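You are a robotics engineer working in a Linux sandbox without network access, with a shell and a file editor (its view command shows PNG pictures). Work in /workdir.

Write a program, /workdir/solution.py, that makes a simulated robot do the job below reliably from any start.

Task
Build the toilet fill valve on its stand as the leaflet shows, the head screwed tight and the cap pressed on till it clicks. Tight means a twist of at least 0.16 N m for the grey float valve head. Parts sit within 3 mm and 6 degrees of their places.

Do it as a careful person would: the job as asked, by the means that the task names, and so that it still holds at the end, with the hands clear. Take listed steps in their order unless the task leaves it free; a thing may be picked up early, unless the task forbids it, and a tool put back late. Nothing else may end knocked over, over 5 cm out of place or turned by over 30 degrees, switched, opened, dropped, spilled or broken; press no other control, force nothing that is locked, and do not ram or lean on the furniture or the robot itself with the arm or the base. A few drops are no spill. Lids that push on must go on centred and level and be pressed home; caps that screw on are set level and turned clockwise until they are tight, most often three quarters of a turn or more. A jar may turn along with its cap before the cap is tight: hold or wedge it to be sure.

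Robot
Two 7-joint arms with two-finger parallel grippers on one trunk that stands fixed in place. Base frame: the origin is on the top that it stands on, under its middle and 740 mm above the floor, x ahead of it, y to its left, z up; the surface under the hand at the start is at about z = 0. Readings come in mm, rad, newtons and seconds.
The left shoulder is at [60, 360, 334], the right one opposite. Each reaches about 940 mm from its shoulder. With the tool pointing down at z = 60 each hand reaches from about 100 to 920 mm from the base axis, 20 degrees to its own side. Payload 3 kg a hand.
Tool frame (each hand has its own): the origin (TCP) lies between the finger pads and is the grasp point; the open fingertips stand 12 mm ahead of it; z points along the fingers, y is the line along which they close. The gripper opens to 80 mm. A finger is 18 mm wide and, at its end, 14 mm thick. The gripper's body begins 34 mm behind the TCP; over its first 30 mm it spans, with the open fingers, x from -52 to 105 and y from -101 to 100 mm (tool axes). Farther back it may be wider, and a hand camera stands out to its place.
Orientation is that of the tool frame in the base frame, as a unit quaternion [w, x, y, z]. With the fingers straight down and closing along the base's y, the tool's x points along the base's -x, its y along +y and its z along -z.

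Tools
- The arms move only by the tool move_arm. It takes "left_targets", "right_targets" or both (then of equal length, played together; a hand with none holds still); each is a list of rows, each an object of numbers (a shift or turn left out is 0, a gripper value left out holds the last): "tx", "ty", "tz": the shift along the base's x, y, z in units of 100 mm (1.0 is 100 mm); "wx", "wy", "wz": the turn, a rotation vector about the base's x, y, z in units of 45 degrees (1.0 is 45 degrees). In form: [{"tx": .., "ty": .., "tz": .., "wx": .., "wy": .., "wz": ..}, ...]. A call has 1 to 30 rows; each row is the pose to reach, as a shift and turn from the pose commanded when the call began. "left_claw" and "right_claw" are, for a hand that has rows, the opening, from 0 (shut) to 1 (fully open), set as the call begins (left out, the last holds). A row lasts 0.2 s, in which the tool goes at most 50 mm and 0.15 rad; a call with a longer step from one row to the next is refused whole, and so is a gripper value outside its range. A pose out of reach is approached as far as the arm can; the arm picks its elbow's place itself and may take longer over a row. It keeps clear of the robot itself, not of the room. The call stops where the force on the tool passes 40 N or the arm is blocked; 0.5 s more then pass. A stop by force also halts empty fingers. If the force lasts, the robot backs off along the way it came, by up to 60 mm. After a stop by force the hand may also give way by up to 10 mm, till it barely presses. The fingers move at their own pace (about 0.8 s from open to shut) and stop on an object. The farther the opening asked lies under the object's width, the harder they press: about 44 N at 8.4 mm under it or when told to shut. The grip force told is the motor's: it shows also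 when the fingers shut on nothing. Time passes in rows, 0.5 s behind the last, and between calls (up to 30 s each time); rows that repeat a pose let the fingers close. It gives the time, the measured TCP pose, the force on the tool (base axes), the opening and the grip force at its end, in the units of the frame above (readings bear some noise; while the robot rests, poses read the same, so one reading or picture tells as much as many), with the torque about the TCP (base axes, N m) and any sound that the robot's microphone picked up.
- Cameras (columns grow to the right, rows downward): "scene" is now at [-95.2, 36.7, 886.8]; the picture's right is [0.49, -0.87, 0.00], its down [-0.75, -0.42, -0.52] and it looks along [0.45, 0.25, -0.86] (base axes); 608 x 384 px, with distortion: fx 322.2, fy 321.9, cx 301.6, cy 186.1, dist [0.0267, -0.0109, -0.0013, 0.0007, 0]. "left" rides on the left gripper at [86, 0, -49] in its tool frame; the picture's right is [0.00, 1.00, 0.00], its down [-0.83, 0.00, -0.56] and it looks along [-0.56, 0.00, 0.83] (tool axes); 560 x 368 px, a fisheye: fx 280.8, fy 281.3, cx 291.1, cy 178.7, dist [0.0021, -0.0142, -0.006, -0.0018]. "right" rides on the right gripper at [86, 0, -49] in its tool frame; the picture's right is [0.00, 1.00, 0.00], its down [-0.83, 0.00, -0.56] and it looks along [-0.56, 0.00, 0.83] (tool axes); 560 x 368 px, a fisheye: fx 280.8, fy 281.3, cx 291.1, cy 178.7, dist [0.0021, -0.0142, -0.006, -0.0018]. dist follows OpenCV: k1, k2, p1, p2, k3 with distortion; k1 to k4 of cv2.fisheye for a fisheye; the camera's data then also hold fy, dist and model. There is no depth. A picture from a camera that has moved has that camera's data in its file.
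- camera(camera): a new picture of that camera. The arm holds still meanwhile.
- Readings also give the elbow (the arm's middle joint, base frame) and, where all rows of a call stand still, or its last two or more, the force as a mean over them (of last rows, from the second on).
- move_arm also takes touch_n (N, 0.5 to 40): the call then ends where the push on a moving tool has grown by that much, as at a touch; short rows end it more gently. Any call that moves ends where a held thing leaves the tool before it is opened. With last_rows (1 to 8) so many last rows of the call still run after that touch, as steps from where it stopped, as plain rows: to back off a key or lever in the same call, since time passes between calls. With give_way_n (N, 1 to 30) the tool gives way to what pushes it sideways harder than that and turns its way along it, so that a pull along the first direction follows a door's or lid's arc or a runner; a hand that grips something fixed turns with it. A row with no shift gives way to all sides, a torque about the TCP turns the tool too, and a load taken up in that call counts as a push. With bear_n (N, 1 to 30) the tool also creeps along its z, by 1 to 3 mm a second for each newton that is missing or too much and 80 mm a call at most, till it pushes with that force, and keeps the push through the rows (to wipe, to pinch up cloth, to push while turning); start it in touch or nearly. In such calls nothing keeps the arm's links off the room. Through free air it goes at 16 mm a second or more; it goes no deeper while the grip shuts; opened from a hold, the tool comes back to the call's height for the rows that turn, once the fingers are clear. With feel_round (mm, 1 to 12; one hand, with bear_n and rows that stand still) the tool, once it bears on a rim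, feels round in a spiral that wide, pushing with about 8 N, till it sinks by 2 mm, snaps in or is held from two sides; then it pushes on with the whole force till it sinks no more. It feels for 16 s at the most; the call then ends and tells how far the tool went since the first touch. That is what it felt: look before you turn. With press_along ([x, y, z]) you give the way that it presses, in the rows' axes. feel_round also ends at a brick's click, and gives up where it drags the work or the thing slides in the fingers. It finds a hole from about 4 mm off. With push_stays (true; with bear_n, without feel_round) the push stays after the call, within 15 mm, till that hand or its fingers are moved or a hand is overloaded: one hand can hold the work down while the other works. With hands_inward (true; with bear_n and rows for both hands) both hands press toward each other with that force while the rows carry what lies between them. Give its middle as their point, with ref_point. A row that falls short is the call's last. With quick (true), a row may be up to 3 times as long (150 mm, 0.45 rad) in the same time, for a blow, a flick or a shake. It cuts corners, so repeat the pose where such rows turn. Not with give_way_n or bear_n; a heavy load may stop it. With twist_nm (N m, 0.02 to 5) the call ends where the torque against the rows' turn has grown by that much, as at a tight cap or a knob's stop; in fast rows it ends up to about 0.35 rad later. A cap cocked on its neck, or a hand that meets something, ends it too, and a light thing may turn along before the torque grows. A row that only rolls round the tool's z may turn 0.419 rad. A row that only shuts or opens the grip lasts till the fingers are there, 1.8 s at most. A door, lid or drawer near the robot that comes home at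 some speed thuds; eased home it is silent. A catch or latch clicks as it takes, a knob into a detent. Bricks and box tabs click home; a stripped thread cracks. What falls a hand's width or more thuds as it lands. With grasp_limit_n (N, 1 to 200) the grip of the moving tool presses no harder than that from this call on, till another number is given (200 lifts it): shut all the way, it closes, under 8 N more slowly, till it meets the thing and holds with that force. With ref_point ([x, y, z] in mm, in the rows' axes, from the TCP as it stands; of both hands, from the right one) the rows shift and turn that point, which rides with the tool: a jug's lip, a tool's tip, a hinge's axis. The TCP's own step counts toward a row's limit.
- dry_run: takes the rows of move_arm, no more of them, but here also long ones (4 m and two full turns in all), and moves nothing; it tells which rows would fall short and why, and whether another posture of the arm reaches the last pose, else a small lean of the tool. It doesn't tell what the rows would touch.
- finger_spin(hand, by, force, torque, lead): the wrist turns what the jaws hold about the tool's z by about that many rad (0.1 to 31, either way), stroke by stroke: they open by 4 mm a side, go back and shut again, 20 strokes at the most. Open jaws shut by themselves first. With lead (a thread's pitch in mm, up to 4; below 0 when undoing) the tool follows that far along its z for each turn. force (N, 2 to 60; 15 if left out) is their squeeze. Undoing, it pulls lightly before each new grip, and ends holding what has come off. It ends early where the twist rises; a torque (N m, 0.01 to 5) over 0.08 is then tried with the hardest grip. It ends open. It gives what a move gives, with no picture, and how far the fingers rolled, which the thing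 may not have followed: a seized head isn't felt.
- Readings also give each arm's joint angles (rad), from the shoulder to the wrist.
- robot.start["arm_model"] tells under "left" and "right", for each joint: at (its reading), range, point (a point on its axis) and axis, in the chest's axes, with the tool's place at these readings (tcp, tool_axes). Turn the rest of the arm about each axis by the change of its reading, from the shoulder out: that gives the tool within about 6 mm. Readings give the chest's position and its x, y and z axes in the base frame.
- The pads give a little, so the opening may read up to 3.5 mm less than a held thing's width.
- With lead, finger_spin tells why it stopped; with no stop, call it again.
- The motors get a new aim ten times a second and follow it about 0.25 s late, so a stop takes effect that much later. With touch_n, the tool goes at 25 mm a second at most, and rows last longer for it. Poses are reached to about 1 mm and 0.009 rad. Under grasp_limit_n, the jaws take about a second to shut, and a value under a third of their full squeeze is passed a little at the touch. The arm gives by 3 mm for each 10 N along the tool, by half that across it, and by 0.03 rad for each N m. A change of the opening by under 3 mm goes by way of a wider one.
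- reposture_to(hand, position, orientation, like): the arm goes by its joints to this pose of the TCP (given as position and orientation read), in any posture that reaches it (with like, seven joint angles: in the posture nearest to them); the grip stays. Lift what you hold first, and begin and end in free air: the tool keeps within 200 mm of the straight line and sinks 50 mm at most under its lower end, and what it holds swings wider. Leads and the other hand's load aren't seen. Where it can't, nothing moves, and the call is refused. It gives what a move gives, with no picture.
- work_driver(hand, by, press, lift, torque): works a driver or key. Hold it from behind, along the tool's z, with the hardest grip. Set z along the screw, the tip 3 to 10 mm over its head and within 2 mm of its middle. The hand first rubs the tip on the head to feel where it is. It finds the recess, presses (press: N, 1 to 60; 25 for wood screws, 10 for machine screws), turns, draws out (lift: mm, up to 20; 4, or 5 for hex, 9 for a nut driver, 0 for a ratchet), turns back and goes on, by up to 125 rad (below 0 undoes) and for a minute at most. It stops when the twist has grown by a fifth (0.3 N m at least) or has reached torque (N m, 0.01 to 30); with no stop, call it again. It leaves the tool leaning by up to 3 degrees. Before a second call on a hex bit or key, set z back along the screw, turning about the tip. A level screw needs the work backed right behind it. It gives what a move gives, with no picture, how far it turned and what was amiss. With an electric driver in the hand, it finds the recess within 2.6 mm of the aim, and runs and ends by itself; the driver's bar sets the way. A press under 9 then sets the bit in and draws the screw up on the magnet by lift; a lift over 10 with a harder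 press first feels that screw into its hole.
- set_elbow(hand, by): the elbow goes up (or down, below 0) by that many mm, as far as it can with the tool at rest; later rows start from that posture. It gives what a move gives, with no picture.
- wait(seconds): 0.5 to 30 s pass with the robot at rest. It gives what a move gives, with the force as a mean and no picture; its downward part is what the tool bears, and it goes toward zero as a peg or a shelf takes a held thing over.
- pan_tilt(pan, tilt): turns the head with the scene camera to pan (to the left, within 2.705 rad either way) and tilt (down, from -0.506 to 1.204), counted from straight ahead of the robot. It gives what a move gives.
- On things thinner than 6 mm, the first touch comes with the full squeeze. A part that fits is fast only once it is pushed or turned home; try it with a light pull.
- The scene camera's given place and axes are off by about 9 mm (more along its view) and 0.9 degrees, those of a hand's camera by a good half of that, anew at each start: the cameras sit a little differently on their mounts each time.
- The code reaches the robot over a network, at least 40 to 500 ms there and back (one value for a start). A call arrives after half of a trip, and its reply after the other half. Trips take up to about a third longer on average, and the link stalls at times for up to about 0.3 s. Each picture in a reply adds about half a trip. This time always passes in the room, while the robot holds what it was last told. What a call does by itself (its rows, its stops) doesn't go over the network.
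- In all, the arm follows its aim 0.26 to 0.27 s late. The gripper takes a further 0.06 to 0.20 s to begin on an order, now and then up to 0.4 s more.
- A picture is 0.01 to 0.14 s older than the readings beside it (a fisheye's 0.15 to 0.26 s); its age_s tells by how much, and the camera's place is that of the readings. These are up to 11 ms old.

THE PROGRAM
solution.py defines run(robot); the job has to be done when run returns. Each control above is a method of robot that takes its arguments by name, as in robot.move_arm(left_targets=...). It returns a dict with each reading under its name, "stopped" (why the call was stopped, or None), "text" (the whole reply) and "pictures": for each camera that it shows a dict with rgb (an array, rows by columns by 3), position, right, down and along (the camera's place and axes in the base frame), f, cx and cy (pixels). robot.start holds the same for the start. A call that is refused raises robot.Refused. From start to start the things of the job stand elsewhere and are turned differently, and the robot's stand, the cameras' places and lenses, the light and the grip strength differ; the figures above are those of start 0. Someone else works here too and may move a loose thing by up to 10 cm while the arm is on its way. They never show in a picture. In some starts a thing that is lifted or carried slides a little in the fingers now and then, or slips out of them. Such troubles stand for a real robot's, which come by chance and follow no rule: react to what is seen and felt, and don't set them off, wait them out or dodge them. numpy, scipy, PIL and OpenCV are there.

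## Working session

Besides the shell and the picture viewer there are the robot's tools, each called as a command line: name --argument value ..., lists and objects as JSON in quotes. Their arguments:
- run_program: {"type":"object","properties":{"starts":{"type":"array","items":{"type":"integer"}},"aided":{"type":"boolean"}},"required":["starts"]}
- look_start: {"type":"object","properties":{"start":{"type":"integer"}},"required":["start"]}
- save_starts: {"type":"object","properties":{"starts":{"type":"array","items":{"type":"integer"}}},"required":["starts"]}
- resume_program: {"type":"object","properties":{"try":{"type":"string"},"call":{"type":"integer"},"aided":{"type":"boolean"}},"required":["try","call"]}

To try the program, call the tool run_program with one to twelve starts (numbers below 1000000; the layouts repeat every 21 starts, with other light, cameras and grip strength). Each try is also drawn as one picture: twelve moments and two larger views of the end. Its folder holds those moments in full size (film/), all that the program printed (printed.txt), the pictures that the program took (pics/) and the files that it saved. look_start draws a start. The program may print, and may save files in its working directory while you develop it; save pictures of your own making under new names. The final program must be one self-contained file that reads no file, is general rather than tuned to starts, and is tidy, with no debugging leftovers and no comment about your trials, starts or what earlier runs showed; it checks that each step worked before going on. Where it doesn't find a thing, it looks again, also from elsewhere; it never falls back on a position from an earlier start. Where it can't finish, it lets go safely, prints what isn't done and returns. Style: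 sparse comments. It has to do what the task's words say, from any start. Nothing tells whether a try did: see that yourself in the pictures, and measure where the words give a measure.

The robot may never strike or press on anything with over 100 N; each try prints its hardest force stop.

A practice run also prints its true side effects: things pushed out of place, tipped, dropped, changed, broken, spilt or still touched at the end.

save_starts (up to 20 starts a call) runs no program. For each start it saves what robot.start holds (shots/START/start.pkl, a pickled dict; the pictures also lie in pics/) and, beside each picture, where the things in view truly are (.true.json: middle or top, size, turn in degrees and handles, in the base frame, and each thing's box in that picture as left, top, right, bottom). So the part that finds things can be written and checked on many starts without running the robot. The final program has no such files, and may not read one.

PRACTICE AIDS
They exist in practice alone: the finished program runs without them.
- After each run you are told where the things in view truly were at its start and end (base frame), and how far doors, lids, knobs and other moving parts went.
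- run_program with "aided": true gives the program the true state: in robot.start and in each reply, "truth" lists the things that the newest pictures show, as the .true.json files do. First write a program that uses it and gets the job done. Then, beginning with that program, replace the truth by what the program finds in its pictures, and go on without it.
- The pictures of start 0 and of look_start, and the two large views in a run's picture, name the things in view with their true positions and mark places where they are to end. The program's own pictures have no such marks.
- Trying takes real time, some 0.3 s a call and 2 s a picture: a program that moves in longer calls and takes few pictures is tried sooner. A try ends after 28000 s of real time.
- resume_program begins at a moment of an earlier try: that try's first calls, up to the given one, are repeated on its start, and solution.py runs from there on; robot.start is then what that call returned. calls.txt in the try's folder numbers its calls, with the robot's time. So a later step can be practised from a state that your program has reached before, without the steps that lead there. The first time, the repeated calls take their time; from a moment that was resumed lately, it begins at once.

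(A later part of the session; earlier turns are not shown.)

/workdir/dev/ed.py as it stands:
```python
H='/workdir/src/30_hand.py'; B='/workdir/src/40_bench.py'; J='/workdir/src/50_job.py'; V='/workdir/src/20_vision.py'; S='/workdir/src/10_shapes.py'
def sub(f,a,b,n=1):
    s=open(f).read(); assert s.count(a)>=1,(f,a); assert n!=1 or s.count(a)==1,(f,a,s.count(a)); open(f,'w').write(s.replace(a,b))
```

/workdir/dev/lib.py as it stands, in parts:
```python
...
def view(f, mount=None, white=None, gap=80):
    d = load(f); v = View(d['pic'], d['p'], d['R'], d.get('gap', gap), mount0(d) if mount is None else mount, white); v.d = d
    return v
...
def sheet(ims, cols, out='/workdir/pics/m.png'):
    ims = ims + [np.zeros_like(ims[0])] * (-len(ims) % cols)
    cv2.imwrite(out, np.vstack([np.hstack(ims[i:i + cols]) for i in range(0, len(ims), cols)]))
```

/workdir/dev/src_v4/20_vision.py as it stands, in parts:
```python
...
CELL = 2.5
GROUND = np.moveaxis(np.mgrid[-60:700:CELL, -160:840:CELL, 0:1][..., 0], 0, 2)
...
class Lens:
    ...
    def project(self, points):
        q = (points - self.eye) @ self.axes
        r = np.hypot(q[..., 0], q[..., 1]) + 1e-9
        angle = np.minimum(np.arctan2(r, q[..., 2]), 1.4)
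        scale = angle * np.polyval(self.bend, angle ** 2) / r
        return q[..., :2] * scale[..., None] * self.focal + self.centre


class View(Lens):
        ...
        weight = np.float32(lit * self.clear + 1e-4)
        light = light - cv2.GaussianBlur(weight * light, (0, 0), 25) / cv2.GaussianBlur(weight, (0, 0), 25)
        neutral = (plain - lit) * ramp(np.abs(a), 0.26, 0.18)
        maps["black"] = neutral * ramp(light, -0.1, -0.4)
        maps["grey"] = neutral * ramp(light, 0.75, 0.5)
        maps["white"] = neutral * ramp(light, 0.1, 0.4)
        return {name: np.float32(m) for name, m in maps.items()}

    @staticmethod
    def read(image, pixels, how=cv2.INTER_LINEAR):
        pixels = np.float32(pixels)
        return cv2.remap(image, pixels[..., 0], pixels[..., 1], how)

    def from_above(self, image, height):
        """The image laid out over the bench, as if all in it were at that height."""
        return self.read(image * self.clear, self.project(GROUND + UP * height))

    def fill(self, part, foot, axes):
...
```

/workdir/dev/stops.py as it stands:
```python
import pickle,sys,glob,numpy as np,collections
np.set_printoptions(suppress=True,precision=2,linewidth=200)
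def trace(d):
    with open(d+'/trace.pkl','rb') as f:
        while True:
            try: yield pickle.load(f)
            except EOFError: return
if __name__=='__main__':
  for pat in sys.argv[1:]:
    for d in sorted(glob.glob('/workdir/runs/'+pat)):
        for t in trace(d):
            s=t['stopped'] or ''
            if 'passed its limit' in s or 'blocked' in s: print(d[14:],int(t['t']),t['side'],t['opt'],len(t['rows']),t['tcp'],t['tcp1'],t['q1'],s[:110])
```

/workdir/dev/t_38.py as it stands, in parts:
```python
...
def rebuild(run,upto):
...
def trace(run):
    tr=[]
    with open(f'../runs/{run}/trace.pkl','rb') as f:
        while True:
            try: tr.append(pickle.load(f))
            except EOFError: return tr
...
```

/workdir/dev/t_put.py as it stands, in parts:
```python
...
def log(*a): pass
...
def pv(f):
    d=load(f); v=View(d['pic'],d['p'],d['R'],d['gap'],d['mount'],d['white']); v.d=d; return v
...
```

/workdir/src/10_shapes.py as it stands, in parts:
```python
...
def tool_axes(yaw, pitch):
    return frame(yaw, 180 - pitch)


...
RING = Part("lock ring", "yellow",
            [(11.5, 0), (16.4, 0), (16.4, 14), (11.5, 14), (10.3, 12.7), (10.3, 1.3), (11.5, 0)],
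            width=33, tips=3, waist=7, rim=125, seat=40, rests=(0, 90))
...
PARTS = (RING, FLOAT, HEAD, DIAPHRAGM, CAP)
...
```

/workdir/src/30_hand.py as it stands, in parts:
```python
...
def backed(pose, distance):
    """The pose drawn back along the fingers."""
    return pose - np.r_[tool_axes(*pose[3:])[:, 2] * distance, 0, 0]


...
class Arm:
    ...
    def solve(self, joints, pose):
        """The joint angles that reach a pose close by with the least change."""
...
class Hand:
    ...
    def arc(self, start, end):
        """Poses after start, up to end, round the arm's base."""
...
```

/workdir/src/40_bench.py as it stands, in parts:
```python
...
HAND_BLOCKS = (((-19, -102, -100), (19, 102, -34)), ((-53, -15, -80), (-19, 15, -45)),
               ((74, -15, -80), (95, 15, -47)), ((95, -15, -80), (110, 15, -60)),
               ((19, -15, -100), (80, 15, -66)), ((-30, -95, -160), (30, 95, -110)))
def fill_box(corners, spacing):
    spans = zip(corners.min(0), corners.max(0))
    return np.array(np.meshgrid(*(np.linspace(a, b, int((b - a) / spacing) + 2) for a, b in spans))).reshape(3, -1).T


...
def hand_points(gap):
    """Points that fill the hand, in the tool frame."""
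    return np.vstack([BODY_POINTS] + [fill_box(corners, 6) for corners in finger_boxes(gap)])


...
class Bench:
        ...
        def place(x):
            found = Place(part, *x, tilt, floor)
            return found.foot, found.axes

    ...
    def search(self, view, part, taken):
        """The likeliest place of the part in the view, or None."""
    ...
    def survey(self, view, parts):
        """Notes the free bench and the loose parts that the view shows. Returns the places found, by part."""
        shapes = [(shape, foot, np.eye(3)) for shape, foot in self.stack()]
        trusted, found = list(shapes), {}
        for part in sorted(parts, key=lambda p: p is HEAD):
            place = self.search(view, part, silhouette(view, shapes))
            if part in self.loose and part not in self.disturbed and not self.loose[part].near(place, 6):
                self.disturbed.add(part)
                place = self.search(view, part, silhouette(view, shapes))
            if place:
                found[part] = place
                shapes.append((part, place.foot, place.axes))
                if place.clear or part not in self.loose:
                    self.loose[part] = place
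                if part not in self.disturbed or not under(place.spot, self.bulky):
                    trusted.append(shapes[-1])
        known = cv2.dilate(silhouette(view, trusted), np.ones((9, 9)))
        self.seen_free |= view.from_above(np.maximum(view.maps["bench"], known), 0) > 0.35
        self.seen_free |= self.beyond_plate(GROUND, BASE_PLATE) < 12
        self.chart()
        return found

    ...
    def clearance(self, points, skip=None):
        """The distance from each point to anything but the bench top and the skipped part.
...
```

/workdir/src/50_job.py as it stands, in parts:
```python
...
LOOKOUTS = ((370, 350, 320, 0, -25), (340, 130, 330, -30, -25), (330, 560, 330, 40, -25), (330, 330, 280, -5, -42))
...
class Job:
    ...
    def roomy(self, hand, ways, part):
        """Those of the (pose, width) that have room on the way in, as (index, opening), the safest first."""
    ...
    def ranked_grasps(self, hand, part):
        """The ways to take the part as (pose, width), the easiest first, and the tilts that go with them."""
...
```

```bash
cd /workdir/dev && cat > t_isl.py <<'E'
from t_38 import *
import os
runs=sorted(os.path.basename(os.path.dirname(f)) for f in glob.glob('../runs/0[23]*/log.txt'))
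seen=set()
for run in runs[::-1]:
    st=run.split('start')[1]
    if st in seen: continue
    txt=open(f'../runs/{run}/log.txt').read()
    m=re.search(r'p(\d+)\] survey',txt)
    if not m: continue
    seen.add(st)
    try: job=rebuild(run,int(m.group(1)))
    except Exception as e: print(run,'err',e); continue
    B=job.bench
    n,lab,stats,cen=cv2.connectedComponentsWithStats(np.uint8(B.inside>0))
    isl=[(GROUND[int(c[1]),int(c[0]),:2].round().tolist(),int(s[4]*CELL**2)) for s,c in zip(stats[1:],cen[1:]) if s[4]<4000]
    n,lab,stats,cen=cv2.connectedComponentsWithStats(np.uint8(B.beside==0))
    nar=[(GROUND[int(c[1]),int(c[0]),:2].round().tolist(),int(s[4]*CELL**2)) for s,c in zip(stats[1:],cen[1:])]
    print(run,'isl',isl,'narrow',nar)
E
python3 t_isl.py
```

```text
035_start56 isl [([270.0, -105.0], 10300)] narrow [([-52.0, 238.0], 568), ([118.0, -148.0], 1668), ([270.0, -105.0], 9681)]
035_start52 isl [([265.0, -108.0], 10362), ([295.0, 328.0], 3368)] narrow [([-52.0, 238.0], 568), ([95.0, -148.0], 1468), ([268.0, -108.0], 9775), ([295.0, 328.0], 2637)]
033_start46 isl [([270.0, -108.0], 10293)] narrow [([-52.0, 238.0], 568), ([82.0, -148.0], 1431), ([270.0, -108.0], 9643)]
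033_start45 isl [([265.0, -105.0], 10312)] narrow [([-52.0, 238.0], 568), ([98.0, -148.0], 1400), ([265.0, -105.0], 9725)]
033_start44 isl [([265.0, -112.0], 11506)] narrow [([-52.0, 238.0], 568), ([110.0, -148.0], 1443), ([265.0, -112.0], 11006)]
033_start43 isl [([268.0, -108.0], 10212)] narrow [([-52.0, 238.0], 568), ([102.0, -148.0], 1693), ([270.0, -108.0], 9800)]
033_start42 isl [([270.0, -105.0], 10312), ([310.0, 330.0], 306)] narrow [([-52.0, 238.0], 568), ([102.0, -148.0], 1531), ([270.0, -105.0], 9725)]
033_start40 isl [([268.0, -108.0], 10243)] narrow [([-52.0, 238.0], 568), ([110.0, -148.0], 1543), ([268.0, -108.0], 9625)]
033_start39 isl [([265.0, -105.0], 10056)] narrow [([-52.0, 238.0], 568), ([118.0, -148.0], 1643), ([268.0, -108.0], 9425)]
033_start38 isl [([265.0, -112.0], 11756), ([292.0, 330.0], 1787)] narrow [([-52.0, 238.0], 568), ([142.0, -148.0], 2156), ([265.0, -112.0], 11468)]
033_start36 isl [([268.0, -108.0], 10412)] narrow [([-52.0, 238.0], 568), ([95.0, -148.0], 1650), ([268.0, -108.0], 9837), ([672.0, -10.0], 2125)]
033_start35 isl [([265.0, -108.0], 10356)] narrow [([-52.0, 238.0], 568), ([80.0, -148.0], 1331), ([265.0, -108.0], 9837)]
033_start34 isl [([265.0, -108.0], 10506)] narrow [([-52.0, 238.0], 568), ([95.0, -148.0], 1606), ([268.0, -108.0], 9793)]
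033_start30 isl [([270.0, -108.0], 10318)] narrow [([-52.0, 238.0], 568), ([82.0, -148.0], 1387), ([270.0, -108.0], 9743)]
031_start33 isl [([268.0, -108.0], 10087)] narrow [([-52.0, 238.0], 568), ([110.0, -148.0], 1718), ([268.0, -108.0], 9637)]
031_start32 isl [([268.0, -108.0], 10481)] narrow [([-52.0, 238.0], 568), ([60.0, -148.0], 1331), ([268.0, -108.0], 9956)]
031_start31 isl [([265.0, -112.0], 11618)] narrow [([-52.0, 238.0], 568), ([82.0, -148.0], 1475), ([265.0, -112.0], 11062)]
031_start29 isl [([270.0, -105.0], 10250)] narrow [([-52.0, 238.0], 568), ([110.0, -148.0], 1556), ([270.0, -108.0], 9737)]
031_start28 isl [([272.0, -105.0], 10268), ([305.0, 335.0], 600)] narrow [([-52.0, 238.0], 568), ([105.0, -148.0], 1600), ([272.0, -105.0], 9675)]
031_start27 isl [([265.0, -108.0], 10218)] narrow [([-52.0, 238.0], 568), ([100.0, -148.0], 1618), ([268.0, -108.0], 9531)]
031_start26 isl [([268.0, -112.0], 11462)] narrow [([-52.0, 238.0], 568), ([110.0, -148.0], 1493), ([268.0, -112.0], 11112)]
031_start25 isl [([265.0, -108.0], 10456)] narrow [([-52.0, 238.0], 568), ([132.0, -148.0], 2018), ([265.0, -108.0], 9943)]
031_start24 isl [([265.0, -112.0], 11506)] narrow [([-52.0, 238.0], 568), ([120.0, -148.0], 1675), ([265.0, -112.0], 10981)]
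031_start23 isl [([268.0, -108.0], 10162)] narrow [([-52.0, 238.0], 568), ([102.0, -148.0], 1618), ([268.0, -108.0], 9493)]
031_start22 isl [([265.0, -105.0], 10481)] narrow [([-52.0, 238.0], 568), ([65.0, -148.0], 1250), ([265.0, -105.0], 9968)]
031_start21 isl [([268.0, -108.0], 10312)] narrow [([-52.0, 238.0], 568), ([95.0, -148.0], 1418), ([268.0, -108.0], 9781)]
030_start4 isl [([265.0, -108.0], 10300)] narrow [([-52.0, 238.0], 568), ([112.0, -145.0], 1875), ([268.0, -108.0], 9581)]
030_start2 isl [([268.0, -105.0], 10343)] narrow [([-52.0, 238.0], 568), ([88.0, -148.0], 1650), ([268.0, -108.0], 9762)]
030_start16 isl [([268.0, -108.0], 10393)] narrow [([-52.0, 238.0], 568), ([85.0, -148.0], 1437), ([268.0, -108.0], 9806)]
030_start13 isl [([268.0, -105.0], 10031)] narrow [([-52.0, 238.0], 568), ([75.0, -148.0], 1306), ([268.0, -105.0], 9393)]
030_start10 isl [([268.0, -105.0], 10318)] narrow [([-52.0, 238.0], 568), ([85.0, -148.0], 1406), ([268.0, -108.0], 9668)]
030_start0 isl [([268.0, -108.0], 10168)] narrow [([-52.0, 238.0], 568), ([75.0, -148.0], 1406), ([268.0, -108.0], 9587)]
029_start1 isl [([265.0, -112.0], 11543)] narrow [([-52.0, 238.0], 568), ([78.0, -148.0], 1481), ([265.0, -112.0], 11137)]
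027_start19 isl [([268.0, -108.0], 10393)] narrow [([-52.0, 238.0], 568), ([120.0, -148.0], 1493), ([270.0, -108.0], 9881)]
025_start9 isl [([268.0, -105.0], 10150)] narrow [([-52.0, 238.0], 568), ([98.0, -148.0], 1500), ([268.0, -108.0], 9637)]
025_start8 isl [([268.0, -105.0], 10350)] narrow [([-52.0, 238.0], 568), ([102.0, -148.0], 1631), ([268.0, -105.0], 9837)]
025_start6 isl [([270.0, -105.0], 10268), ([300.0, 332.0], 2656)] narrow [([-52.0, 238.0], 568), ([92.0, -148.0], 1593), ([270.0, -108.0], 9687), ([300.0, 332.0], 2325)]
025_start17 isl [([268.0, -105.0], 10187)] narrow [([-52.0, 238.0], 568), ([98.0, -148.0], 1468), ([268.0, -108.0], 9612)]
025_start14 isl [([268.0, -108.0], 10250)] narrow [([-52.0, 238.0], 568), ([105.0, -148.0], 1393), ([268.0, -108.0], 9725)]
025_start11 isl [([270.0, -105.0], 10400)] narrow [([-52.0, 238.0], 568), ([95.0, -148.0], 1431), ([270.0, -105.0], 9843)]
023_start18 isl [([270.0, -102.0], 10006), ([372.0, 285.0], 1612)] narrow [([-52.0, 238.0], 568), ([125.0, -148.0], 1493), ([272.0, -102.0], 9406), ([375.0, 288.0], 1056)]
023_start15 isl [([268.0, -105.0], 10518), ([248.0, 298.0], 687)] narrow [([-52.0, 238.0], 568), ([138.0, -148.0], 2093), ([268.0, -105.0], 10100), ([392.0, 292.0], 3493)]
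023_start12 isl [([272.0, -105.0], 10343), ([402.0, 245.0], 2618)] narrow [([-52.0, 238.0], 568), ([110.0, -148.0], 1606), ([272.0, -105.0], 9750), ([402.0, 245.0], 2325)]
022_start7 isl [([268.0, -105.0], 10275), ([298.0, 335.0], 4281)] narrow [([-52.0, 238.0], 568), ([100.0, -148.0], 1631), ([268.0, -105.0], 9612), ([295.0, 335.0], 3756), ([418.0, 208.0], 2956)]
022_start5 isl [([265.0, -105.0], 10500)] narrow [([-52.0, 238.0], 568), ([98.0, -148.0], 1468), ([265.0, -108.0], 9900), ([410.0, 270.0], 3362)]
022_start3 isl [([265.0, -108.0], 10262), ([385.0, 205.0], 2637)] narrow [([-52.0, 238.0], 568), ([78.0, -148.0], 1518), ([268.0, -108.0], 9743), ([388.0, 205.0], 2237)]
```

```bash
cd /workdir/dev && cat > t_gl.py <<'E'
from t_38 import *
ims=[]
for run in ('035_start52','033_start38','025_start6','022_start7','033_start42','033_start44'):
    txt=open(f'../runs/{run}/log.txt').read()
    k=int(re.search(r'p(\d+)\] survey',txt).group(1))
    v=pv(f'../runs/{run}/p{k}.pkl')
    logs=np.log(cv2.GaussianBlur(v.rgb,(0,0),2)+6); tint=logs[...,::2]-logs[...,1:2]-v.white
    out=[]
    for P in ([298,331,0],[298,370,0],[298,420,0],[250,500,0]):
        u=v.project(np.array(P,float)).round().astype(int)
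        out.append((v.rgb[u[1],u[0]].astype(int).tolist(),tint[u[1],u[0]].round(2).astype(float).round(2).tolist()))
    print(run,v.eye,out)
    a=np.uint8(v.rgb[...,::-1]); b=np.uint8(np.dstack([v.maps['white'],v.maps['bench'],v.maps['grey']])*255)
    ims.append(np.hstack([a,b]))
cv2.imwrite('/workdir/pics/m.png',np.vstack(ims[:4]))
E
python3 t_gl.py
```

```text
035_start52 [311.2 348.2 391.9] [([144, 142, 119], [-0.03, -0.09]), ([136, 136, 111], [-0.04, -0.1]), ([111, 115, 95], [-0.06, -0.08]), ([131, 143, 127], [-0.12, -0.03])]
033_start38 [306.4 347.  380.7] [([141, 147, 119], [-0.04, -0.09]), ([129, 136, 109], [-0.04, -0.09]), ([117, 128, 103], [-0.08, -0.1]), ([91, 145, 137], [-0.45, 0.06])]
025_start6 [316.7 347.4 402.8] [([163, 168, 143], [-0.04, -0.08]), ([154, 158, 134], [-0.04, -0.08]), ([140, 150, 127], [-0.07, -0.08]), ([147, 165, 146], [-0.12, -0.03])]
022_start7 [314.5 349.9 404.1] [([174, 175, 141], [-0.04, -0.07]), ([166, 167, 135], [-0.04, -0.07]), ([148, 153, 121], [-0.07, -0.08]), ([150, 163, 138], [-0.12, -0.03])]
033_start42 [315.2 344.2 394.3] [([195, 197, 163], [-0.04, -0.08]), ([191, 195, 162], [-0.06, -0.08]), ([176, 184, 154], [-0.08, -0.08]), ([194, 211, 186], [-0.12, -0.03])]
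033_start44 [309.8 357.4 396.1] [([139, 140, 115], [-0.06, -0.08]), ([140, 139, 115], [-0.05, -0.07]), ([127, 131, 109], [-0.08, -0.07]), ([141, 150, 130], [-0.12, -0.03])]
```

View /workdir/pics/m.png

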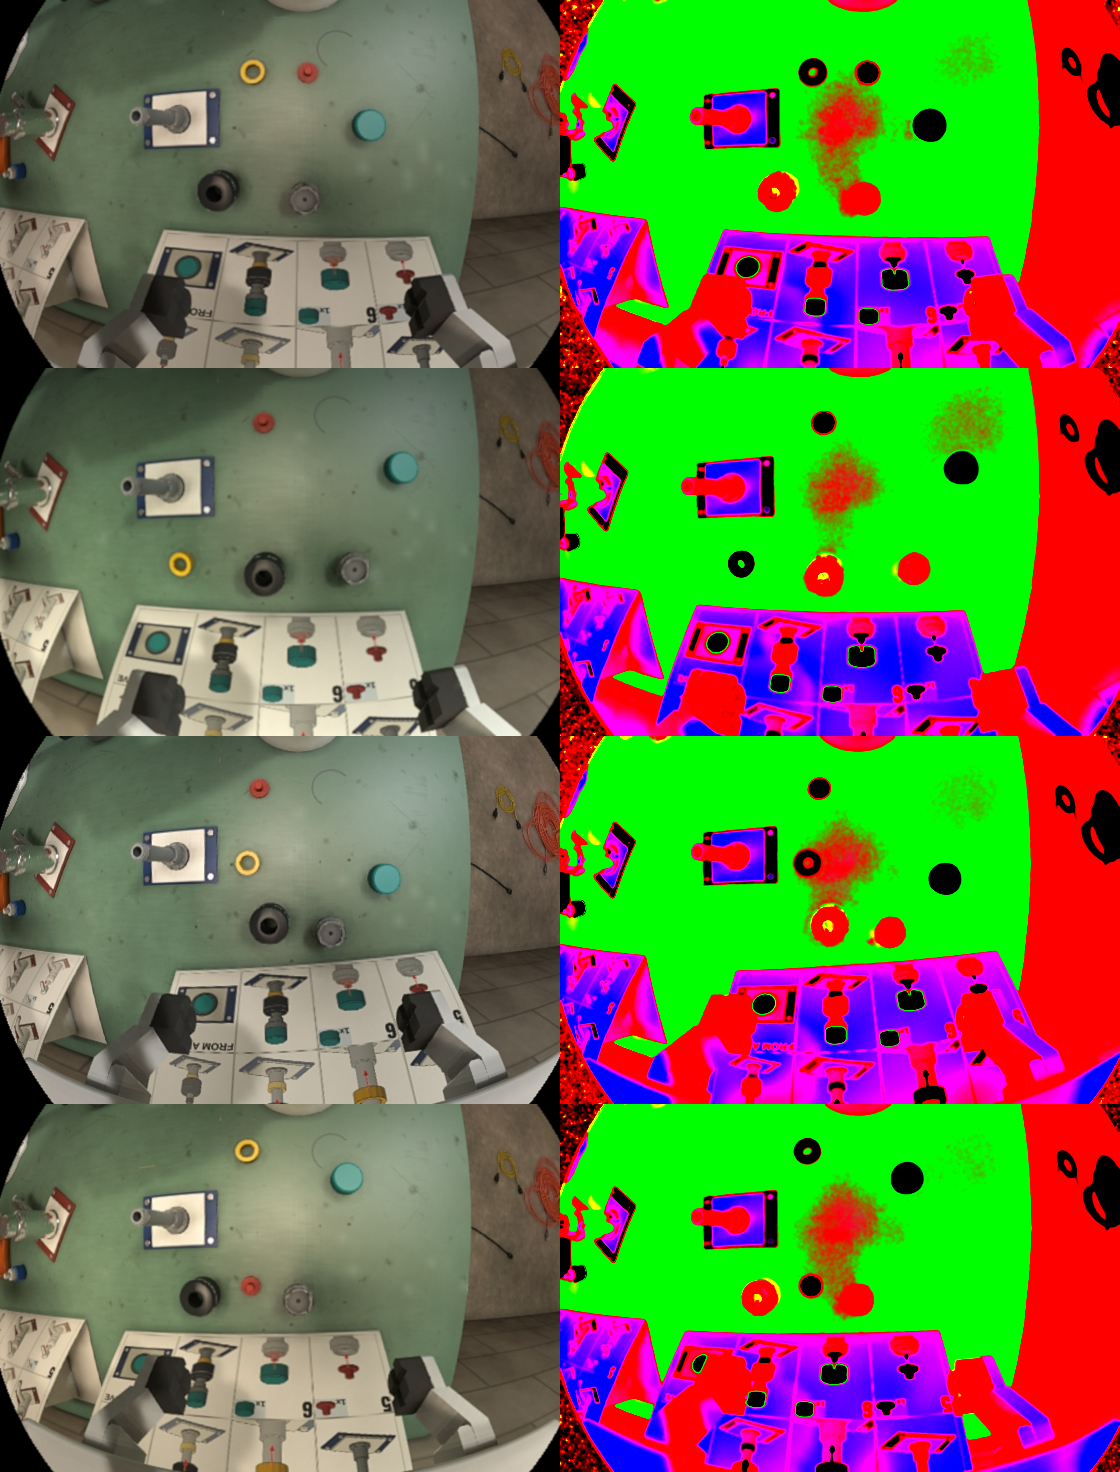

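```bash
cd /workdir/dev && cp -r ../src src_v5 && python3 - <<'E'
from ed import *
sub(V,'''    @staticmethod
    def read(''','''    def bare_bench(self):
        """The bench's map, with the pale glare that fades into it without an edge."""
        logs = np.log(cv2.GaussianBlur(self.rgb, (0, 0), 2) + 6)
        smooth = cv2.morphologyEx(logs, cv2.MORPH_GRADIENT, np.ones((5, 5))).max(2) < 0.07
        pale = logs[..., 0] - logs[..., 1] - self.white[0] < 0.02
        patches = cv2.connectedComponents(np.uint8(smooth & pale))[1]
        share = np.bincount(patches.ravel(), self.maps["bench"].ravel()) / np.bincount(patches.ravel())
        return np.maximum(self.maps["bench"], (share[patches] > 0.6) & (patches > 0))

    @staticmethod
    def read(''')
sub(B,'np.maximum(view.maps["bench"], known)','np.maximum(view.bare_bench(), known)')
E
cat > t_gl2.py <<'E'
from t_38 import *
import os
runs=sorted(os.path.basename(os.path.dirname(f)) for f in glob.glob('../runs/0[23]*/log.txt'))
res=[]
for run in runs:
    txt=open(f'../runs/{run}/log.txt').read()
    for k in sorted(set(re.findall(r'p(\d+)\] survey',txt)),key=int):
        try: v=pv(f'../runs/{run}/p{k}.pkl')
        except Exception as e: continue
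        add=(v.from_above(v.bare_bench(),0)>0.35)&~(v.from_above(v.maps['bench'],0)>0.35)
        res.append((add.sum()*CELL**2,run,k,tuple(v.eye[:2]//60)))
res.sort(reverse=True); print(len(res)); print([(int(r[0]),r[1],r[2]) for r in res[:14]])
ims=[]; used={}
for n,run,k,e in res:
    if used.get(e,0)>=2 or (run,e) in used: continue
    used[e]=used.get(e,0)+1; used[run,e]=1
    v=pv(f'../runs/{run}/p{k}.pkl'); a=np.uint8(v.rgb[...,::-1]); d=v.bare_bench()-v.maps['bench']
    a[d>0.4]=(255,0,255); cv2.putText(a,f'{run} {k} {n:.0f}',(5,15),0,0.5,(0,255,255)); ims.append(a)
    if len(ims)==9: break
sheet(ims,3)
E
python3 t_gl2.py
```

```text
875
[(6331, '022_start7', '24'), (5806, '022_start7', '6'), (5712, '022_start7', '30'), (5575, '022_start7', '18'), (5500, '022_start7', '12'), (5312, '022_start7', '36'), (4700, '035_start52', '28'), (4443, '035_start52', '35'), (4368, '035_start52', '20'), (4318, '035_start52', '6'), (4062, '035_start52', '14'), (4031, '035_start52', '42'), (4006, '025_start6', '38'), (3868, '035_start52', '8')]
```

View /workdir/pics/m.png

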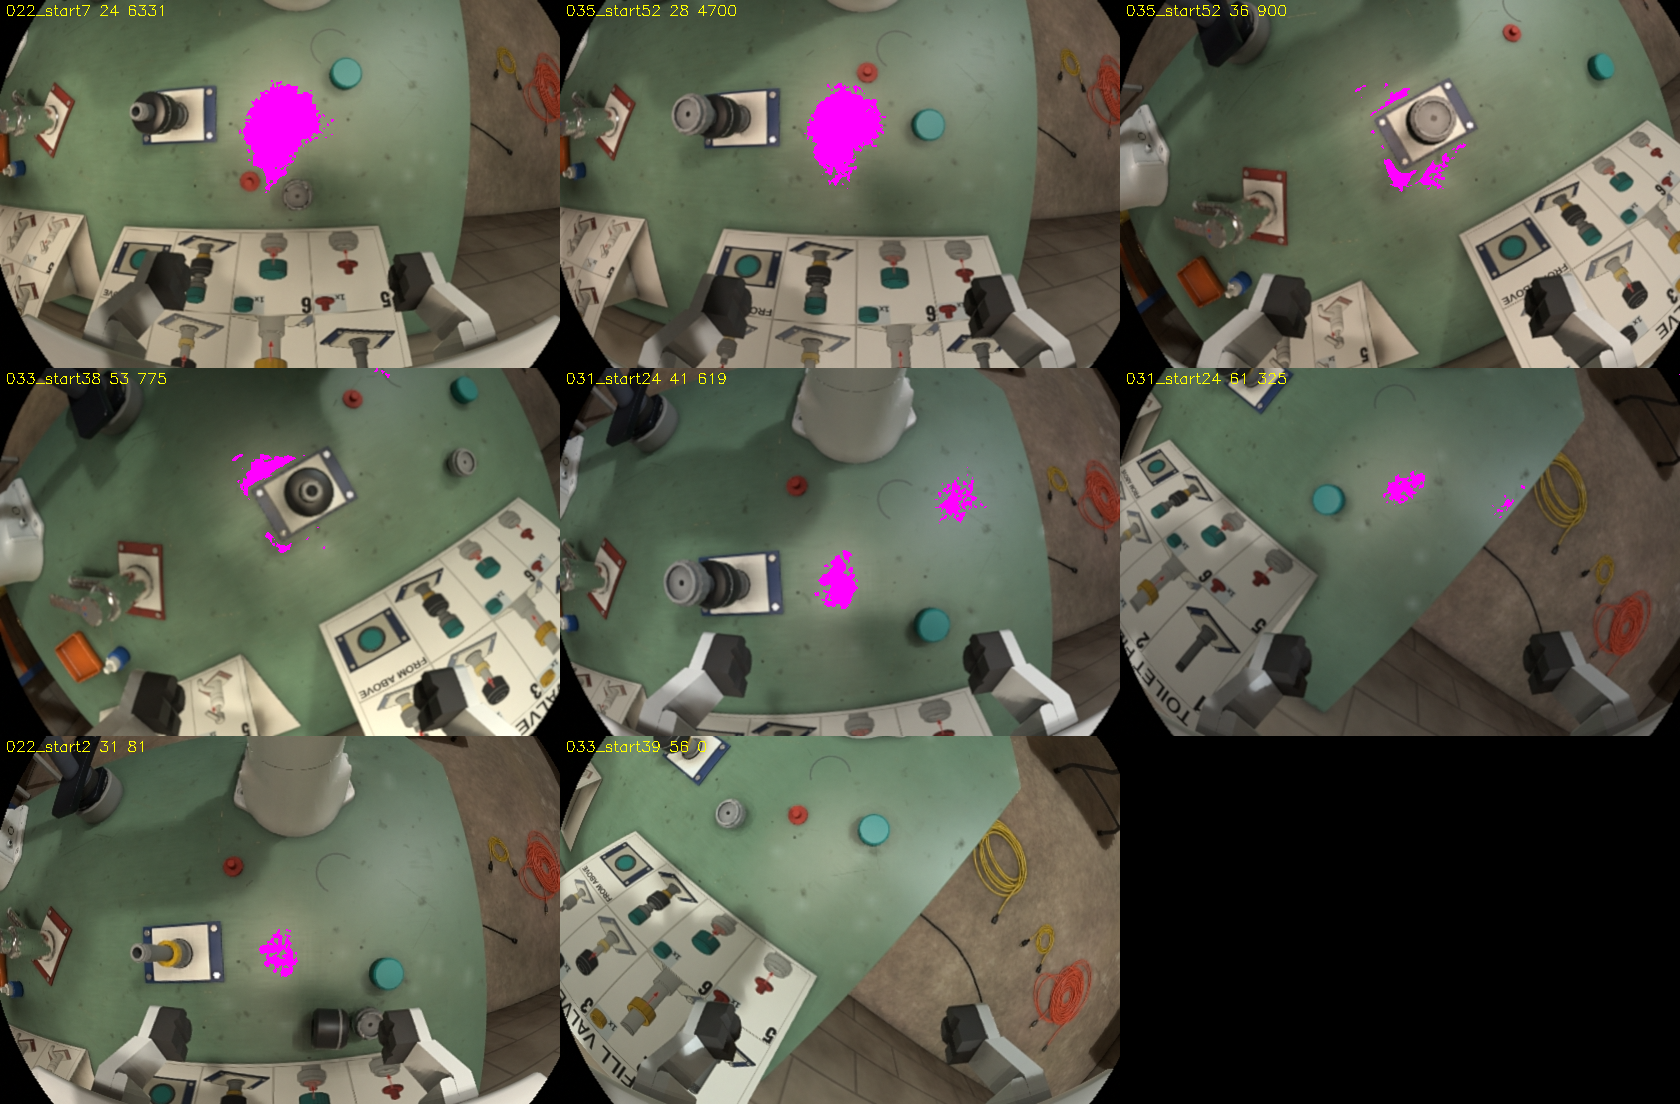

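```bash
cd /workdir/dev && sed -i "s/    print(run,'isl',isl,'narrow',nar)/    f=lambda L:[x for x in L if x[0][1]>0 and x[0][0]>0]\n    if f(isl) or f(nar): print(run,'isl',f(isl),'narrow',f(nar))/" t_isl.py && python3 t_isl.py; head -30 ../runs/035_start52/log.txt | cut -c1-220; python3 stops.py '035*' | cut -c1-250; grep -m1 survey ../runs/023_start12/log.txt
```

```text
023_start18 isl [([372.0, 285.0], 1612)] narrow [([375.0, 288.0], 1056)]
023_start15 isl [([248.0, 298.0], 687)] narrow [([392.0, 292.0], 3493)]
023_start12 isl [([402.0, 245.0], 2618)] narrow [([402.0, 245.0], 2325)]
022_start7 isl [] narrow [([418.0, 208.0], 2956)]
022_start5 isl [] narrow [([410.0, 270.0], 3362)]
022_start3 isl [([385.0, 205.0], 2637)] narrow [([388.0, 205.0], 2237)]
[24s p5] calibrate left [-3.33 -3.28  8.83 -0.21 -0.35 -0.13] [288.2  179.83  -0.23] 0.76
[28s p6] survey ('ring', [227.0, 291.0], 0, 0.53) ('loat', [389.0, 243.0], 0, 0.71) ('ragm', [227.0, 366.0], 0, 0.8) (' cap', [300.0, 450.0], 0, 0.84) ('head', [398.0, 361.0], 0, 0.28)
[34s p6] over left [222.93 292.98  17.95 -82.38 -32.  ] 0 8.63
[34s p6] plan left [226.63 291.45  17.95 -82.38 -32.  ] 43
[36s p7] near [226.69 290.98] 0 0 0.57 0.91 [([226.0, 291.0, 7.0], 0)]
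Trouble: the fingers met something on their way to the lock ring.
[39s p7] recover [228.2 279.4  35.9] [ 379.8 -251.1  379.1]
[56s p8] survey ('ring', [227.0, 291.0], 0, 0.56) ('loat', [389.0, 243.0], 0, 0.69) ('ragm', [228.0, 366.0], 0, 0.81) (' cap', [300.0, 450.0], 0, 0.8) ('head', [398.0, 362.0], 0, 0.32)
[64s p8] over left [223.16 292.84  17.95 -82.39 -32.  ] 0 8.4
[64s p8] plan left [226.86 291.32  17.95 -82.39 -32.  ] 43
[66s p9] near [226.62 290.91] 0 0 0.58 0.93 [([226.0, 291.0, 7.0], 0)]
[73s p9] grip 33.1 [-0.5  0.5  0.1] [ 0.28  0.39 -0.45] 0
[73s p10] in hand [ 0.51 -0.61  0.43] 0.72 33.1 (array([ 0.1,  0.1, -0. ]), 0)
[79s p10] over left [287.88 179.97  97.   -23.29 -32.36] 0 60.05
[80s p11] in hand [ 0.61 -0.6   0.34] 0.76 33.1 (array([-0.2,  0.3, -0.2]), 0)
[89s p11] touched [ -0.17  -0.39 112.9 ] [-0.5  0.  -0.5] False
[91s p11] set on [ 0.09 -0.31 79.7 ] [ 1.   0.1 -0.7]
[103s p13] inspect lock ring [ 0.47  0.11  0.05 -0.8  -1.14] 0.67 0.81 [([288.0, 180.0, 47.0], 0)]
[109s p14] survey ('loat', [389.0, 243.0], 0, 0.69) ('ragm', [228.0, 366.0], 0, 0.81) (' cap', [300.0, 450.0], 0, 0.81) ('head', [399.0, 361.0], 0, 0.3)
[113s p14] over left [385.56 244.14  34.   -19.6    0.  ] 0 11.7
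[113s p14] plan left [389.33 242.8   34.   -19.6    0.  ] 69
[115s p15] near [388.97 243.18] 0 0 0.58 0.82 [([389.0, 243.0, 22.0], 0)]
[122s p15] grip 53.4 [ 0.5 -0.1  0.1] [-0.17  0.22  0.  ] 0
[122s p16] in hand [ 0.8  -0.37 -0.11] 0.75 53.4 (array([-0.1, -0.4, -0.1]), 0)
[127s p16] over left [287.98 179.93  97.   -23.29  -0.08] 12.07 61.0
[128s p17] in hand [ 0.76 -0.36 -0.23] 0.7 53.4 (array([-0.3,  0.2, -0.1]), 1)
[137s p17] touched [  0.32  -0.04 113.5 ] [ 0.   0.3 -0.8] False
[140s p17] set on [ 0.47 -0.27 63.1 ] [0.7 0.5 0.1]
[152s p19] inspect float [ 0.34 -0.42  0.09  0.11 -0.05] 0.51 0.6 [([288.0, 179.0, 76.0], 0)]
[158s p20] survey ('ragm', [227.0, 366.0], 0, 0.81) (' cap', [300.0, 450.0], 0, 0.81) ('head', [399.0, 360.0], 0, 0.28)
035_start52 37 left {'touch_n': 4} 4 [228.7 278.4  39.2] [228.2 279.4  35.9] [ 0.13  0.12  0.44  3.   -0.89  0.62  0.02] stopped in row 3 (left hand): the force on the tool passed its limit at 40 N (the readings are from after the 
[31s p6] survey ('lock ring', [201.0, 221.9], 0, 0.77) ('float', [396.9, 254.4], 0, 0.67) ('diaphragm', [280.3, 299.2], 0, 0.81) ('top cap', [235.6, 508.4], 0, 0.76) ('valve head', [385.4, 416.8], 0, 0.41)
```

```bash
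cd /workdir/dev && cat > t_52b.py <<'E'
from t_38 import *
run='035_start52'; job=rebuild(run,6); B=job.bench; h=job.left
pose=np.array([226.63,291,17.95,-82.38,-32.])
pts=hand_points(43)
for d in (45,25,15,10,5,0):
    p=backed(pose,d); W=p[:3]+pts@tool_axes(*p[3:]).T
    c=B.clearance(W,RING); i=c.argmin(); print(d,c[i],pts[i],W[i])
tr=trace(run)
for t in tr:
    if 33<t['t']<38 or 63<t['t']<70:
        P,A=h.arm.place(t['q1']); inward=np.array([-A[5],A[4]]); mid=np.vstack([P[7]-h.arm.BEHIND*A[9],P[5]+h.arm.BESIDE@inward])
        print(round(t['t']),t['tcp1'],np.round(t['q1'],2).tolist(),B.clearance(mid)-h.arm.RADII,[l for l in t['text'].split('\n') if 'left_wrist' in l])
print([t['text'] for t in tr if t['stopped'] and 'limit' in t['stopped']][0][:600])
print(h.arm.limits)
E
python3 t_52b.py
```

```text
45 8.564365073225229 [ -30.    44.3 -110. ] [284.8 190.2 133.5]
25 5.417060746304902 [ -30.    44.3 -122.5] [284.3 194.2 127.1]
15 5.618933253824163 [ -30.    44.3 -135. ] [284.5 192.9 129.3]
10 6.290959420691074 [ -30.    44.3 -135. ] [284.1 195.5 125. ]
5 6.800496101053176 [ -30.    44.3 -147.5] [284.7 191.6 131.4]
0 5.417060746304922 [ -30.    44.3 -147.5] [284.3 194.2 127.1]
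34 [230.1 268.1  56.4] [0.16, 0.0, 0.51, 3.02, -0.65, 0.65, -0.14] [ 15.3  46.9  91.7 109.2  82.1 134.5 157.5 211.1 257.6] ['left_wrist_force: [0.0, -1.1, -0.4]', 'left_wrist_torque: [-0.03, 0.02, 0.02]']
36 [228.7 278.4  39.2] [0.13, 0.1, 0.45, 3.01, -0.86, 0.62, -0.01] [  9.1  31.3  73.7  95.1  64.4 144.8 174.8 228.1 280. ] ['left_wrist_force: [0.2, 0.6, -0.7]', 'left_wrist_torque: [-0.02, 0.04, -0.01]']
38 [228.2 279.4  35.9] [0.13, 0.12, 0.44, 3.0, -0.89, 0.62, 0.02] [  7.9  28.7  70.8  92.   61.7 142.6 177.  232.  283.6] ['left_wrist_force: [0.0, -0.3, 0.1]', 'left_wrist_torque: [0.02, -0.03, 0.01]']
64 [230.5 266.7  56.1] [0.25, 0.0, 0.42, 3.02, -0.65, 0.65, -0.13] [ 15.3  47.1  92.  108.9  81.7 134.4 157.4 210.9 257.1] ['left_wrist_force: [-1.0, -0.3, 0.5]', 'left_wrist_torque: [-0.01, 0.0, -0.01]']
66 [228.1 278.2  39.4] [0.22, 0.09, 0.37, 3.02, -0.84, 0.61, -0.01] [  9.9  31.9  74.1  96.1  64.1 142.  173.  225.9 277.9] ['left_wrist_force: [-0.7, 1.3, 0.3]', 'left_wrist_torque: [-0.01, -0.02, -0.03]']
67 [227.  288.   22.2] [0.21, 0.19, 0.3, 2.99, -1.01, 0.58, 0.09] [  8.8  18.1  57.1  83.   48.7 131.5 188.7 241.9 297.2] ['left_wrist_force: [-0.2, 0.5, 0.1]', 'left_wrist_torque: [0.0, -0.01, 0.0]']
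69 [226.2 290.7  17.8] [0.21, 0.21, 0.28, 2.98, -1.06, 0.58, 0.13] [ 10.9  15.5  52.9  79.8  44.4 127.7 193.7 245.1 299.7] ['left_wrist_force: [-0.8, 0.1, 0.0]', 'left_wrist_torque: [0.0, 0.03, 0.0]']
time: 38.6
left_position: [228.2, 279.4, 35.9]
left_orientation: [-0.207, 0.635, 0.722, 0.182]
left_wrist_force: [0.0, -0.3, 0.1]
left_wrist_torque: [0.02, -0.03, 0.01]
left_finger_gap: 42.6
left_gripper_force: 0.0
left_joint angles: [0.127, 0.119, 0.442, 3.005, -0.89, 0.616, 0.019]
left_elbow: [164.5, 309.4, 642.1]
right_position: [380.3, -250.6, 379.0]
right_orientation: [0.0, 0.0, 1.0, 0.0]
right_wrist_force: [0.0, 0.4, -0.8]
right_wrist_torque: [-0.02, -0.02, 0.01]
right_finger_gap: 80.1
right_gripper_force: 0.2
right_joint angles: [0.391, -0.7, -0.052, 2.59, -0.035, 1.25, 0.363]
right_elb
[[-2.9 -1.7 -2.9  0.1 -2.9 -0.6 -3.6]
 [ 2.9  1.7  2.9  3.   2.9  3.1  2.1]]
```

```bash
cd /workdir/dev && cat > t_pad.py <<'E'
from t_38 import *
import os, lib
runs=sorted(os.path.basename(os.path.dirname(f)) for f in glob.glob('../runs/03[0-5]*/log.txt'))
def choice(job,part):
    h=job.left; ways,t=job.ranked_grasps(h,part)
    for i,o in job.roomy(h,ways,part): return np.round(ways[i][0][3:]).tolist(),o-ways[i][1]
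def setpad(p):
    blocks=list(HAND_BLOCKS[:-1])+[((-30-p,-95-p,-160),(30+p,95+p,-110))]
    lib.BODY_POINTS=np.vstack([fill_box(np.array(b),13) for b in blocks])
from multiprocessing import Pool
def work(run):
    out=[]
    txt=open(f'../runs/{run}/log.txt').read()
    k=int(re.search(r'p(\d+)\] survey',txt).group(1)); job=rebuild(run,k); B=job.bench; h=job.left
    goal=np.array(LOOKOUTS[0],float)
    for pose in h.arc(h.pose,goal): h.joints=h.arm.solve(h.joints,pose)
    h.pose=goal
    for part in PARTS:
        if part in B.loose:
            r=[]
            for p in (0,5): setpad(p); r.append(choice(job,part))
            if r[0]!=r[1] or not r[0] or r[0][1]<16: out.append((run,part.name,B.loose[part].spot.round().tolist(),r))
            del B.loose[part]
        B.mounted.append(part)
    return out
lay={int(r.split('start')[1])%21:r for r in runs if 'survey' in open(f'../runs/{r}/log.txt').read()}
print(sorted(lay), os.cpu_count())
with Pool(4) as P:
    for o in P.map(work,list(lay.values())):
        for x in o: print(*x)
E
OMP_NUM_THREADS=1 timeout 550 python3 t_pad.py
```

```text
[0, 1, 2, 3, 4, 5, 6, 7, 8, 9, 10, 11, 12, 13, 14, 15, 16, 17, 18, 19] 2
033_start42 lock ring [371.0, 202.0] [([-42.0, 0.0], 16), ([-27.0, -8.0], 16)]
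035_start52 lock ring [227.0, 291.0] [([-22.0, -24.0], 16), ([-37.0, -24.0], 16)]
033_start44 diaphragm [171.0, 263.0] [None, None]
033_start46 lock ring [201.0, 281.0] [([-29.0, -32.0], 16), ([16.0, -32.0], 16)]
033_start43 diaphragm [205.0, 274.0] [None, None]
033_start45 diaphragm [159.0, 272.0] [([-237.0, 33.0], 16), ([-197.0, 33.0], 10)]
033_start30 diaphragm [186.0, 254.0] [([-10.0, -24.0], 10), None]
033_start39 lock ring [194.0, 240.0] [([-57.0, -24.0], 16), ([-12.0, -24.0], 16)]
```

```bash
cd /workdir && sed -n 14,40p runs/035_start52/calls.txt | cut -c1-200; cat dev/x_run.py; cat dev/mk.py; ls dev
```

```text
14 22.6 s camera
15 23.8 s move_arm
16 26.6 s move_arm
17 27.8 s set_elbow
18 27.8 s camera
19 31.1 s dry_run
20 34.1 s move_arm
21 34.3 s dry_run
22 36.4 s move_arm
23 36.5 s camera
24 37.5 s move_arm
25 38.6 s move_arm
26 40.2 s move_arm
27 42.6 s move_arm
28 44.0 s move_arm
29 44.1 s dry_run
30 48.7 s move_arm
31 50.1 s move_arm
32 51.0 s move_arm
33 51.9 s move_arm
34 51.9 s dry_run
35 52.7 s move_arm
36 55.3 s move_arm
37 56.2 s set_elbow
38 56.3 s camera
39 59.4 s dry_run
40 61.3 s dry_run
import sys, io, contextlib, traceback
def run(robot):
    with open('log.txt', 'w', buffering=1) as f, contextlib.redirect_stdout(f):
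        try: Job(robot).build()
        except Exception: print('CRASH', traceback.format_exc())
    print(' '.join(l.strip().replace('Trouble: the ', '')[:44] for l in open('log.txt') if not l.startswith('['))[-60:])
import sys,glob
src=''.join(open(f).read() for f in sorted(glob.glob('/workdir/src/*.py')))
for f in sys.argv[1:]: src+='\n'+open(f).read()
open('/workdir/solution.py','w').write(src)
ba.py
base.py
cal012.pkl
cal012b.pkl
cam.py
crop.py
dbg.py
drysum.py
ed.py
final.py
final_v1.py
layouts.py
lib.py
mk.py
mont.py
ortho.py
p003.npy
prof
resume.py
src_v1
src_v2
src_v3
src_v4
src_v5
stops.py
sumrun.py
t_24.py
t_24b.py
t_38.py
t_39.py
t_52.py
t_52b.py
t_arm.py
t_bench.py
t_cal.py
t_chain.py
t_chain2.py
t_cls.py
t_cls2.py
t_det.py
t_det2.py
t_gl.py
t_gl2.py
t_hyp.py
t_ik.py
t_ik2.py
t_ik3.py
t_ik5.py
t_ik6.py
t_ik7.py
t_ik8.py
t_inside.py
t_isl.py
t_keep.py
t_ly.py
t_maps.py
t_near.py
t_near2.py
t_over.py
t_pad.py
t_plan.py
t_prof.py
t_prof2.py
t_prof3.py
t_put.py
t_rcal.py
t_ring.py
t_scores.py
t_side.py
t_spots.py
t_stand.py
t_tint.py
x_aim.py
x_drop.py
x_keep.py
x_lean.py
x_post.py
x_right.py
x_run.py
x_seal.py
x_spoil.py
x_stuck.py
```

```bash
cd /workdir && cat > solution.py <<'E'
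import numpy as np
from scipy.spatial.transform import Rotation
np.set_printoptions(suppress=True, precision=1)
def run(robot):
    r = robot.start
    def pos(r): return np.array(r['left_position'])
    R = Rotation.from_quat(np.roll(r['left_orientation'], -1)).as_matrix()
    p0 = pos(r); z = R[:, 2]; ahead = z * [-1, -1, 0]; ahead /= np.linalg.norm(ahead)
    def go(p, n, **k):
        nonlocal r
        d = (p - pos(r)) / 100
        r = robot.move_arm(left_targets=[dict(tx=d[0]*(i+1)/n, ty=d[1]*(i+1)/n, tz=d[2]*(i+1)/n) for i in range(n)], **k)
    for depth in (-25, -12, 0, 6, 12, 18, 24):
        s = p0 + z * depth - ahead * 6
        go(s, 8); go(s, 2)
        go(s + ahead * 24, 24, touch_n=2)
        Rn = Rotation.from_quat(np.roll(r['left_orientation'], -1)).as_matrix()
        rim = np.array([288, 180, 123.1]) - ahead * 9.9
        print(depth, 'went', round(float((pos(r) - s) @ ahead - 6), 1), 'rim in tool', (rim - pos(r)) @ Rn, 'F', np.array(r['left_wrist_force']) @ Rn, 'T', np.array(r['left_wrist_torque']) @ Rn * 1000, (r['stopped'] or '')[:70])
        go(s, 4)
E
```

```text
(no output)
```

resume_program --try "035_start52" --call 24

```text
start 52: the program ran to its end; ended at 92 s after 28 calls; force stops 0; side effects: none; picture: runs/036_start52/film.png
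truly, at the start (base frame, mm): yellow lock ring middle [226.0, 291.0, 7.0], turned -117.0 degrees; black float middle [389.0, 243.0, 22.0], turned -57.0 degrees; red diaphragm middle [227.0, 366.0, 10.0], turned -58.0 degrees; grey float valve head middle [398.0, 362.0, 19.0], turned -57.0 degrees; teal top cap middle [299.0, 450.0, 14.0], turned -82.0 degrees; mixer leaflet middle [547.0, -240.0, 133.0], turned -90.0 degrees; fill valve leaflet middle [558.0, 350.0, 133.0], turned -91.0 degrees; mixer lever middle [249.0, -137.0, 128.0], turned -35.0 degrees; chrome dome middle [268.0, -110.0, 100.0], turned -35.0 degrees; new cartridge middle [357.0, -246.0, 33.0], turned -35.0 degrees
truly, at the end (base frame, mm): yellow lock ring middle [226.0, 291.0, 7.0], turned -117.0 degrees; black float middle [389.0, 243.0, 22.0], turned -57.0 degrees; red diaphragm middle [227.0, 366.0, 10.0], turned -58.0 degrees; grey float valve head middle [398.0, 362.0, 19.0], turned -57.0 degrees; teal top cap middle [299.0, 450.0, 14.0], turned -82.0 degrees; mixer lever middle [249.0, -137.0, 128.0], turned -35.0 degrees; chrome dome middle [268.0, -110.0, 100.0], turned -35.0 degrees; fill valve leaflet middle [558.0, 350.0, 133.0], turned -91.0 degrees; mixer leaflet middle [547.0, -240.0, 133.0], turned -90.0 degrees; new cartridge middle [357.0, -246.0, 33.0], turned -35.0 degrees; scrap tray middle [318.0, -365.0, 13.0], turned -90.0 degrees
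-25 went 12.6 rim in tool [-25.8  45.9 -90. ] F [ 1.3 -1.2  3.4] T [109.9 -20.6 -37.4] stopped in row 21 (left hand): the force on the tool changed by as muc
-12 went 11.0 rim in tool [ -29.2   45.5 -101.1] F [1.2 0.5 1.1] T [-24.6 -97.  -50.9] stopped in row 17 (left hand): the force on the tool changed by as muc
0 went 2.8 rim in tool [ -34.9   46.6 -119.7] F [-0.6  0.9  0.8] T [ 58.7  46.3 -10.3] stopped in row 11 (left hand): the force on the tool changed by as muc
6 went 1.8 rim in tool [ -35.5   46.3 -126.5] F [-0.2 -0.7 -0.3] T [ 26.5 -18.5 -18.9] stopped in row 10 (left hand): the force on the tool changed by as muc
12 went 1.1 rim in tool [ -35.6   46.3 -133.4] F [ 0.7  0.5 -0.3] T [31.6 -6.   8. ] stopped in row 10 (left hand): the force on the tool changed by as muc
18 went 1.5 rim in tool [ -35.2   46.6 -139.2] F [0.6 0.6 0.8] T [-18.1  38.4   0.5] stopped in row 10 (left hand): the force on the tool changed by as muc
24 went 3.8 rim in tool [ -33.6   46.3 -143.9] F [ 0.7  0.5 -0.3] T [  1.3 -41.  -11. ] stopped in row 12 (left hand): the force on the tool changed by as muc
```

```bash
cd /workdir && cat > solution.py <<'E'
import numpy as np
from scipy.spatial.transform import Rotation
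np.set_printoptions(suppress=True, precision=1)
def run(robot):
    r = robot.start
    def pos(r): return np.array(r['left_position'])
    R = Rotation.from_quat(np.roll(r['left_orientation'], -1)).as_matrix()
    p0 = pos(r); z = R[:, 2]; ahead = z * [-1, -1, 0]; ahead /= np.linalg.norm(ahead)
    def go(p, n, **k):
        nonlocal r
        d = (p - pos(r)) / 100
        r = robot.move_arm(left_targets=[dict(tx=d[0]*(i+1)/n, ty=d[1]*(i+1)/n, tz=d[2]*(i+1)/n) for i in range(n)], **k)
    for y, depths in ((75, (6,)), (60, (6,)), (30, (-12, 6)), (15, (6,)), (0, (-25, -12, 6)), (-20, (6, 22)), (-46, (-12, 6, 22)), (-65, (6,)), (-80, (6,))):
      for depth in depths:
        s = p0 + z * depth - ahead * 36 + R[:, 1] * (46 - y)
        go(s, 8); go(s, 2)
        for _ in range(3):
            go(pos(r) + ahead * 30, 20, touch_n=2)
            if r['stopped']: break
        Rn = Rotation.from_quat(np.roll(r['left_orientation'], -1)).as_matrix()
        rim = np.array([288, 180, 123.1]) - ahead * 9.9
        print(y, depth, (rim - pos(r)) @ Rn, (r['stopped'] or '')[40:75])
        go(s, 4)
      go(p0 - ahead * 36 + R[:, 1] * (46 - y), 4)
E
```

```text
(no output)
```

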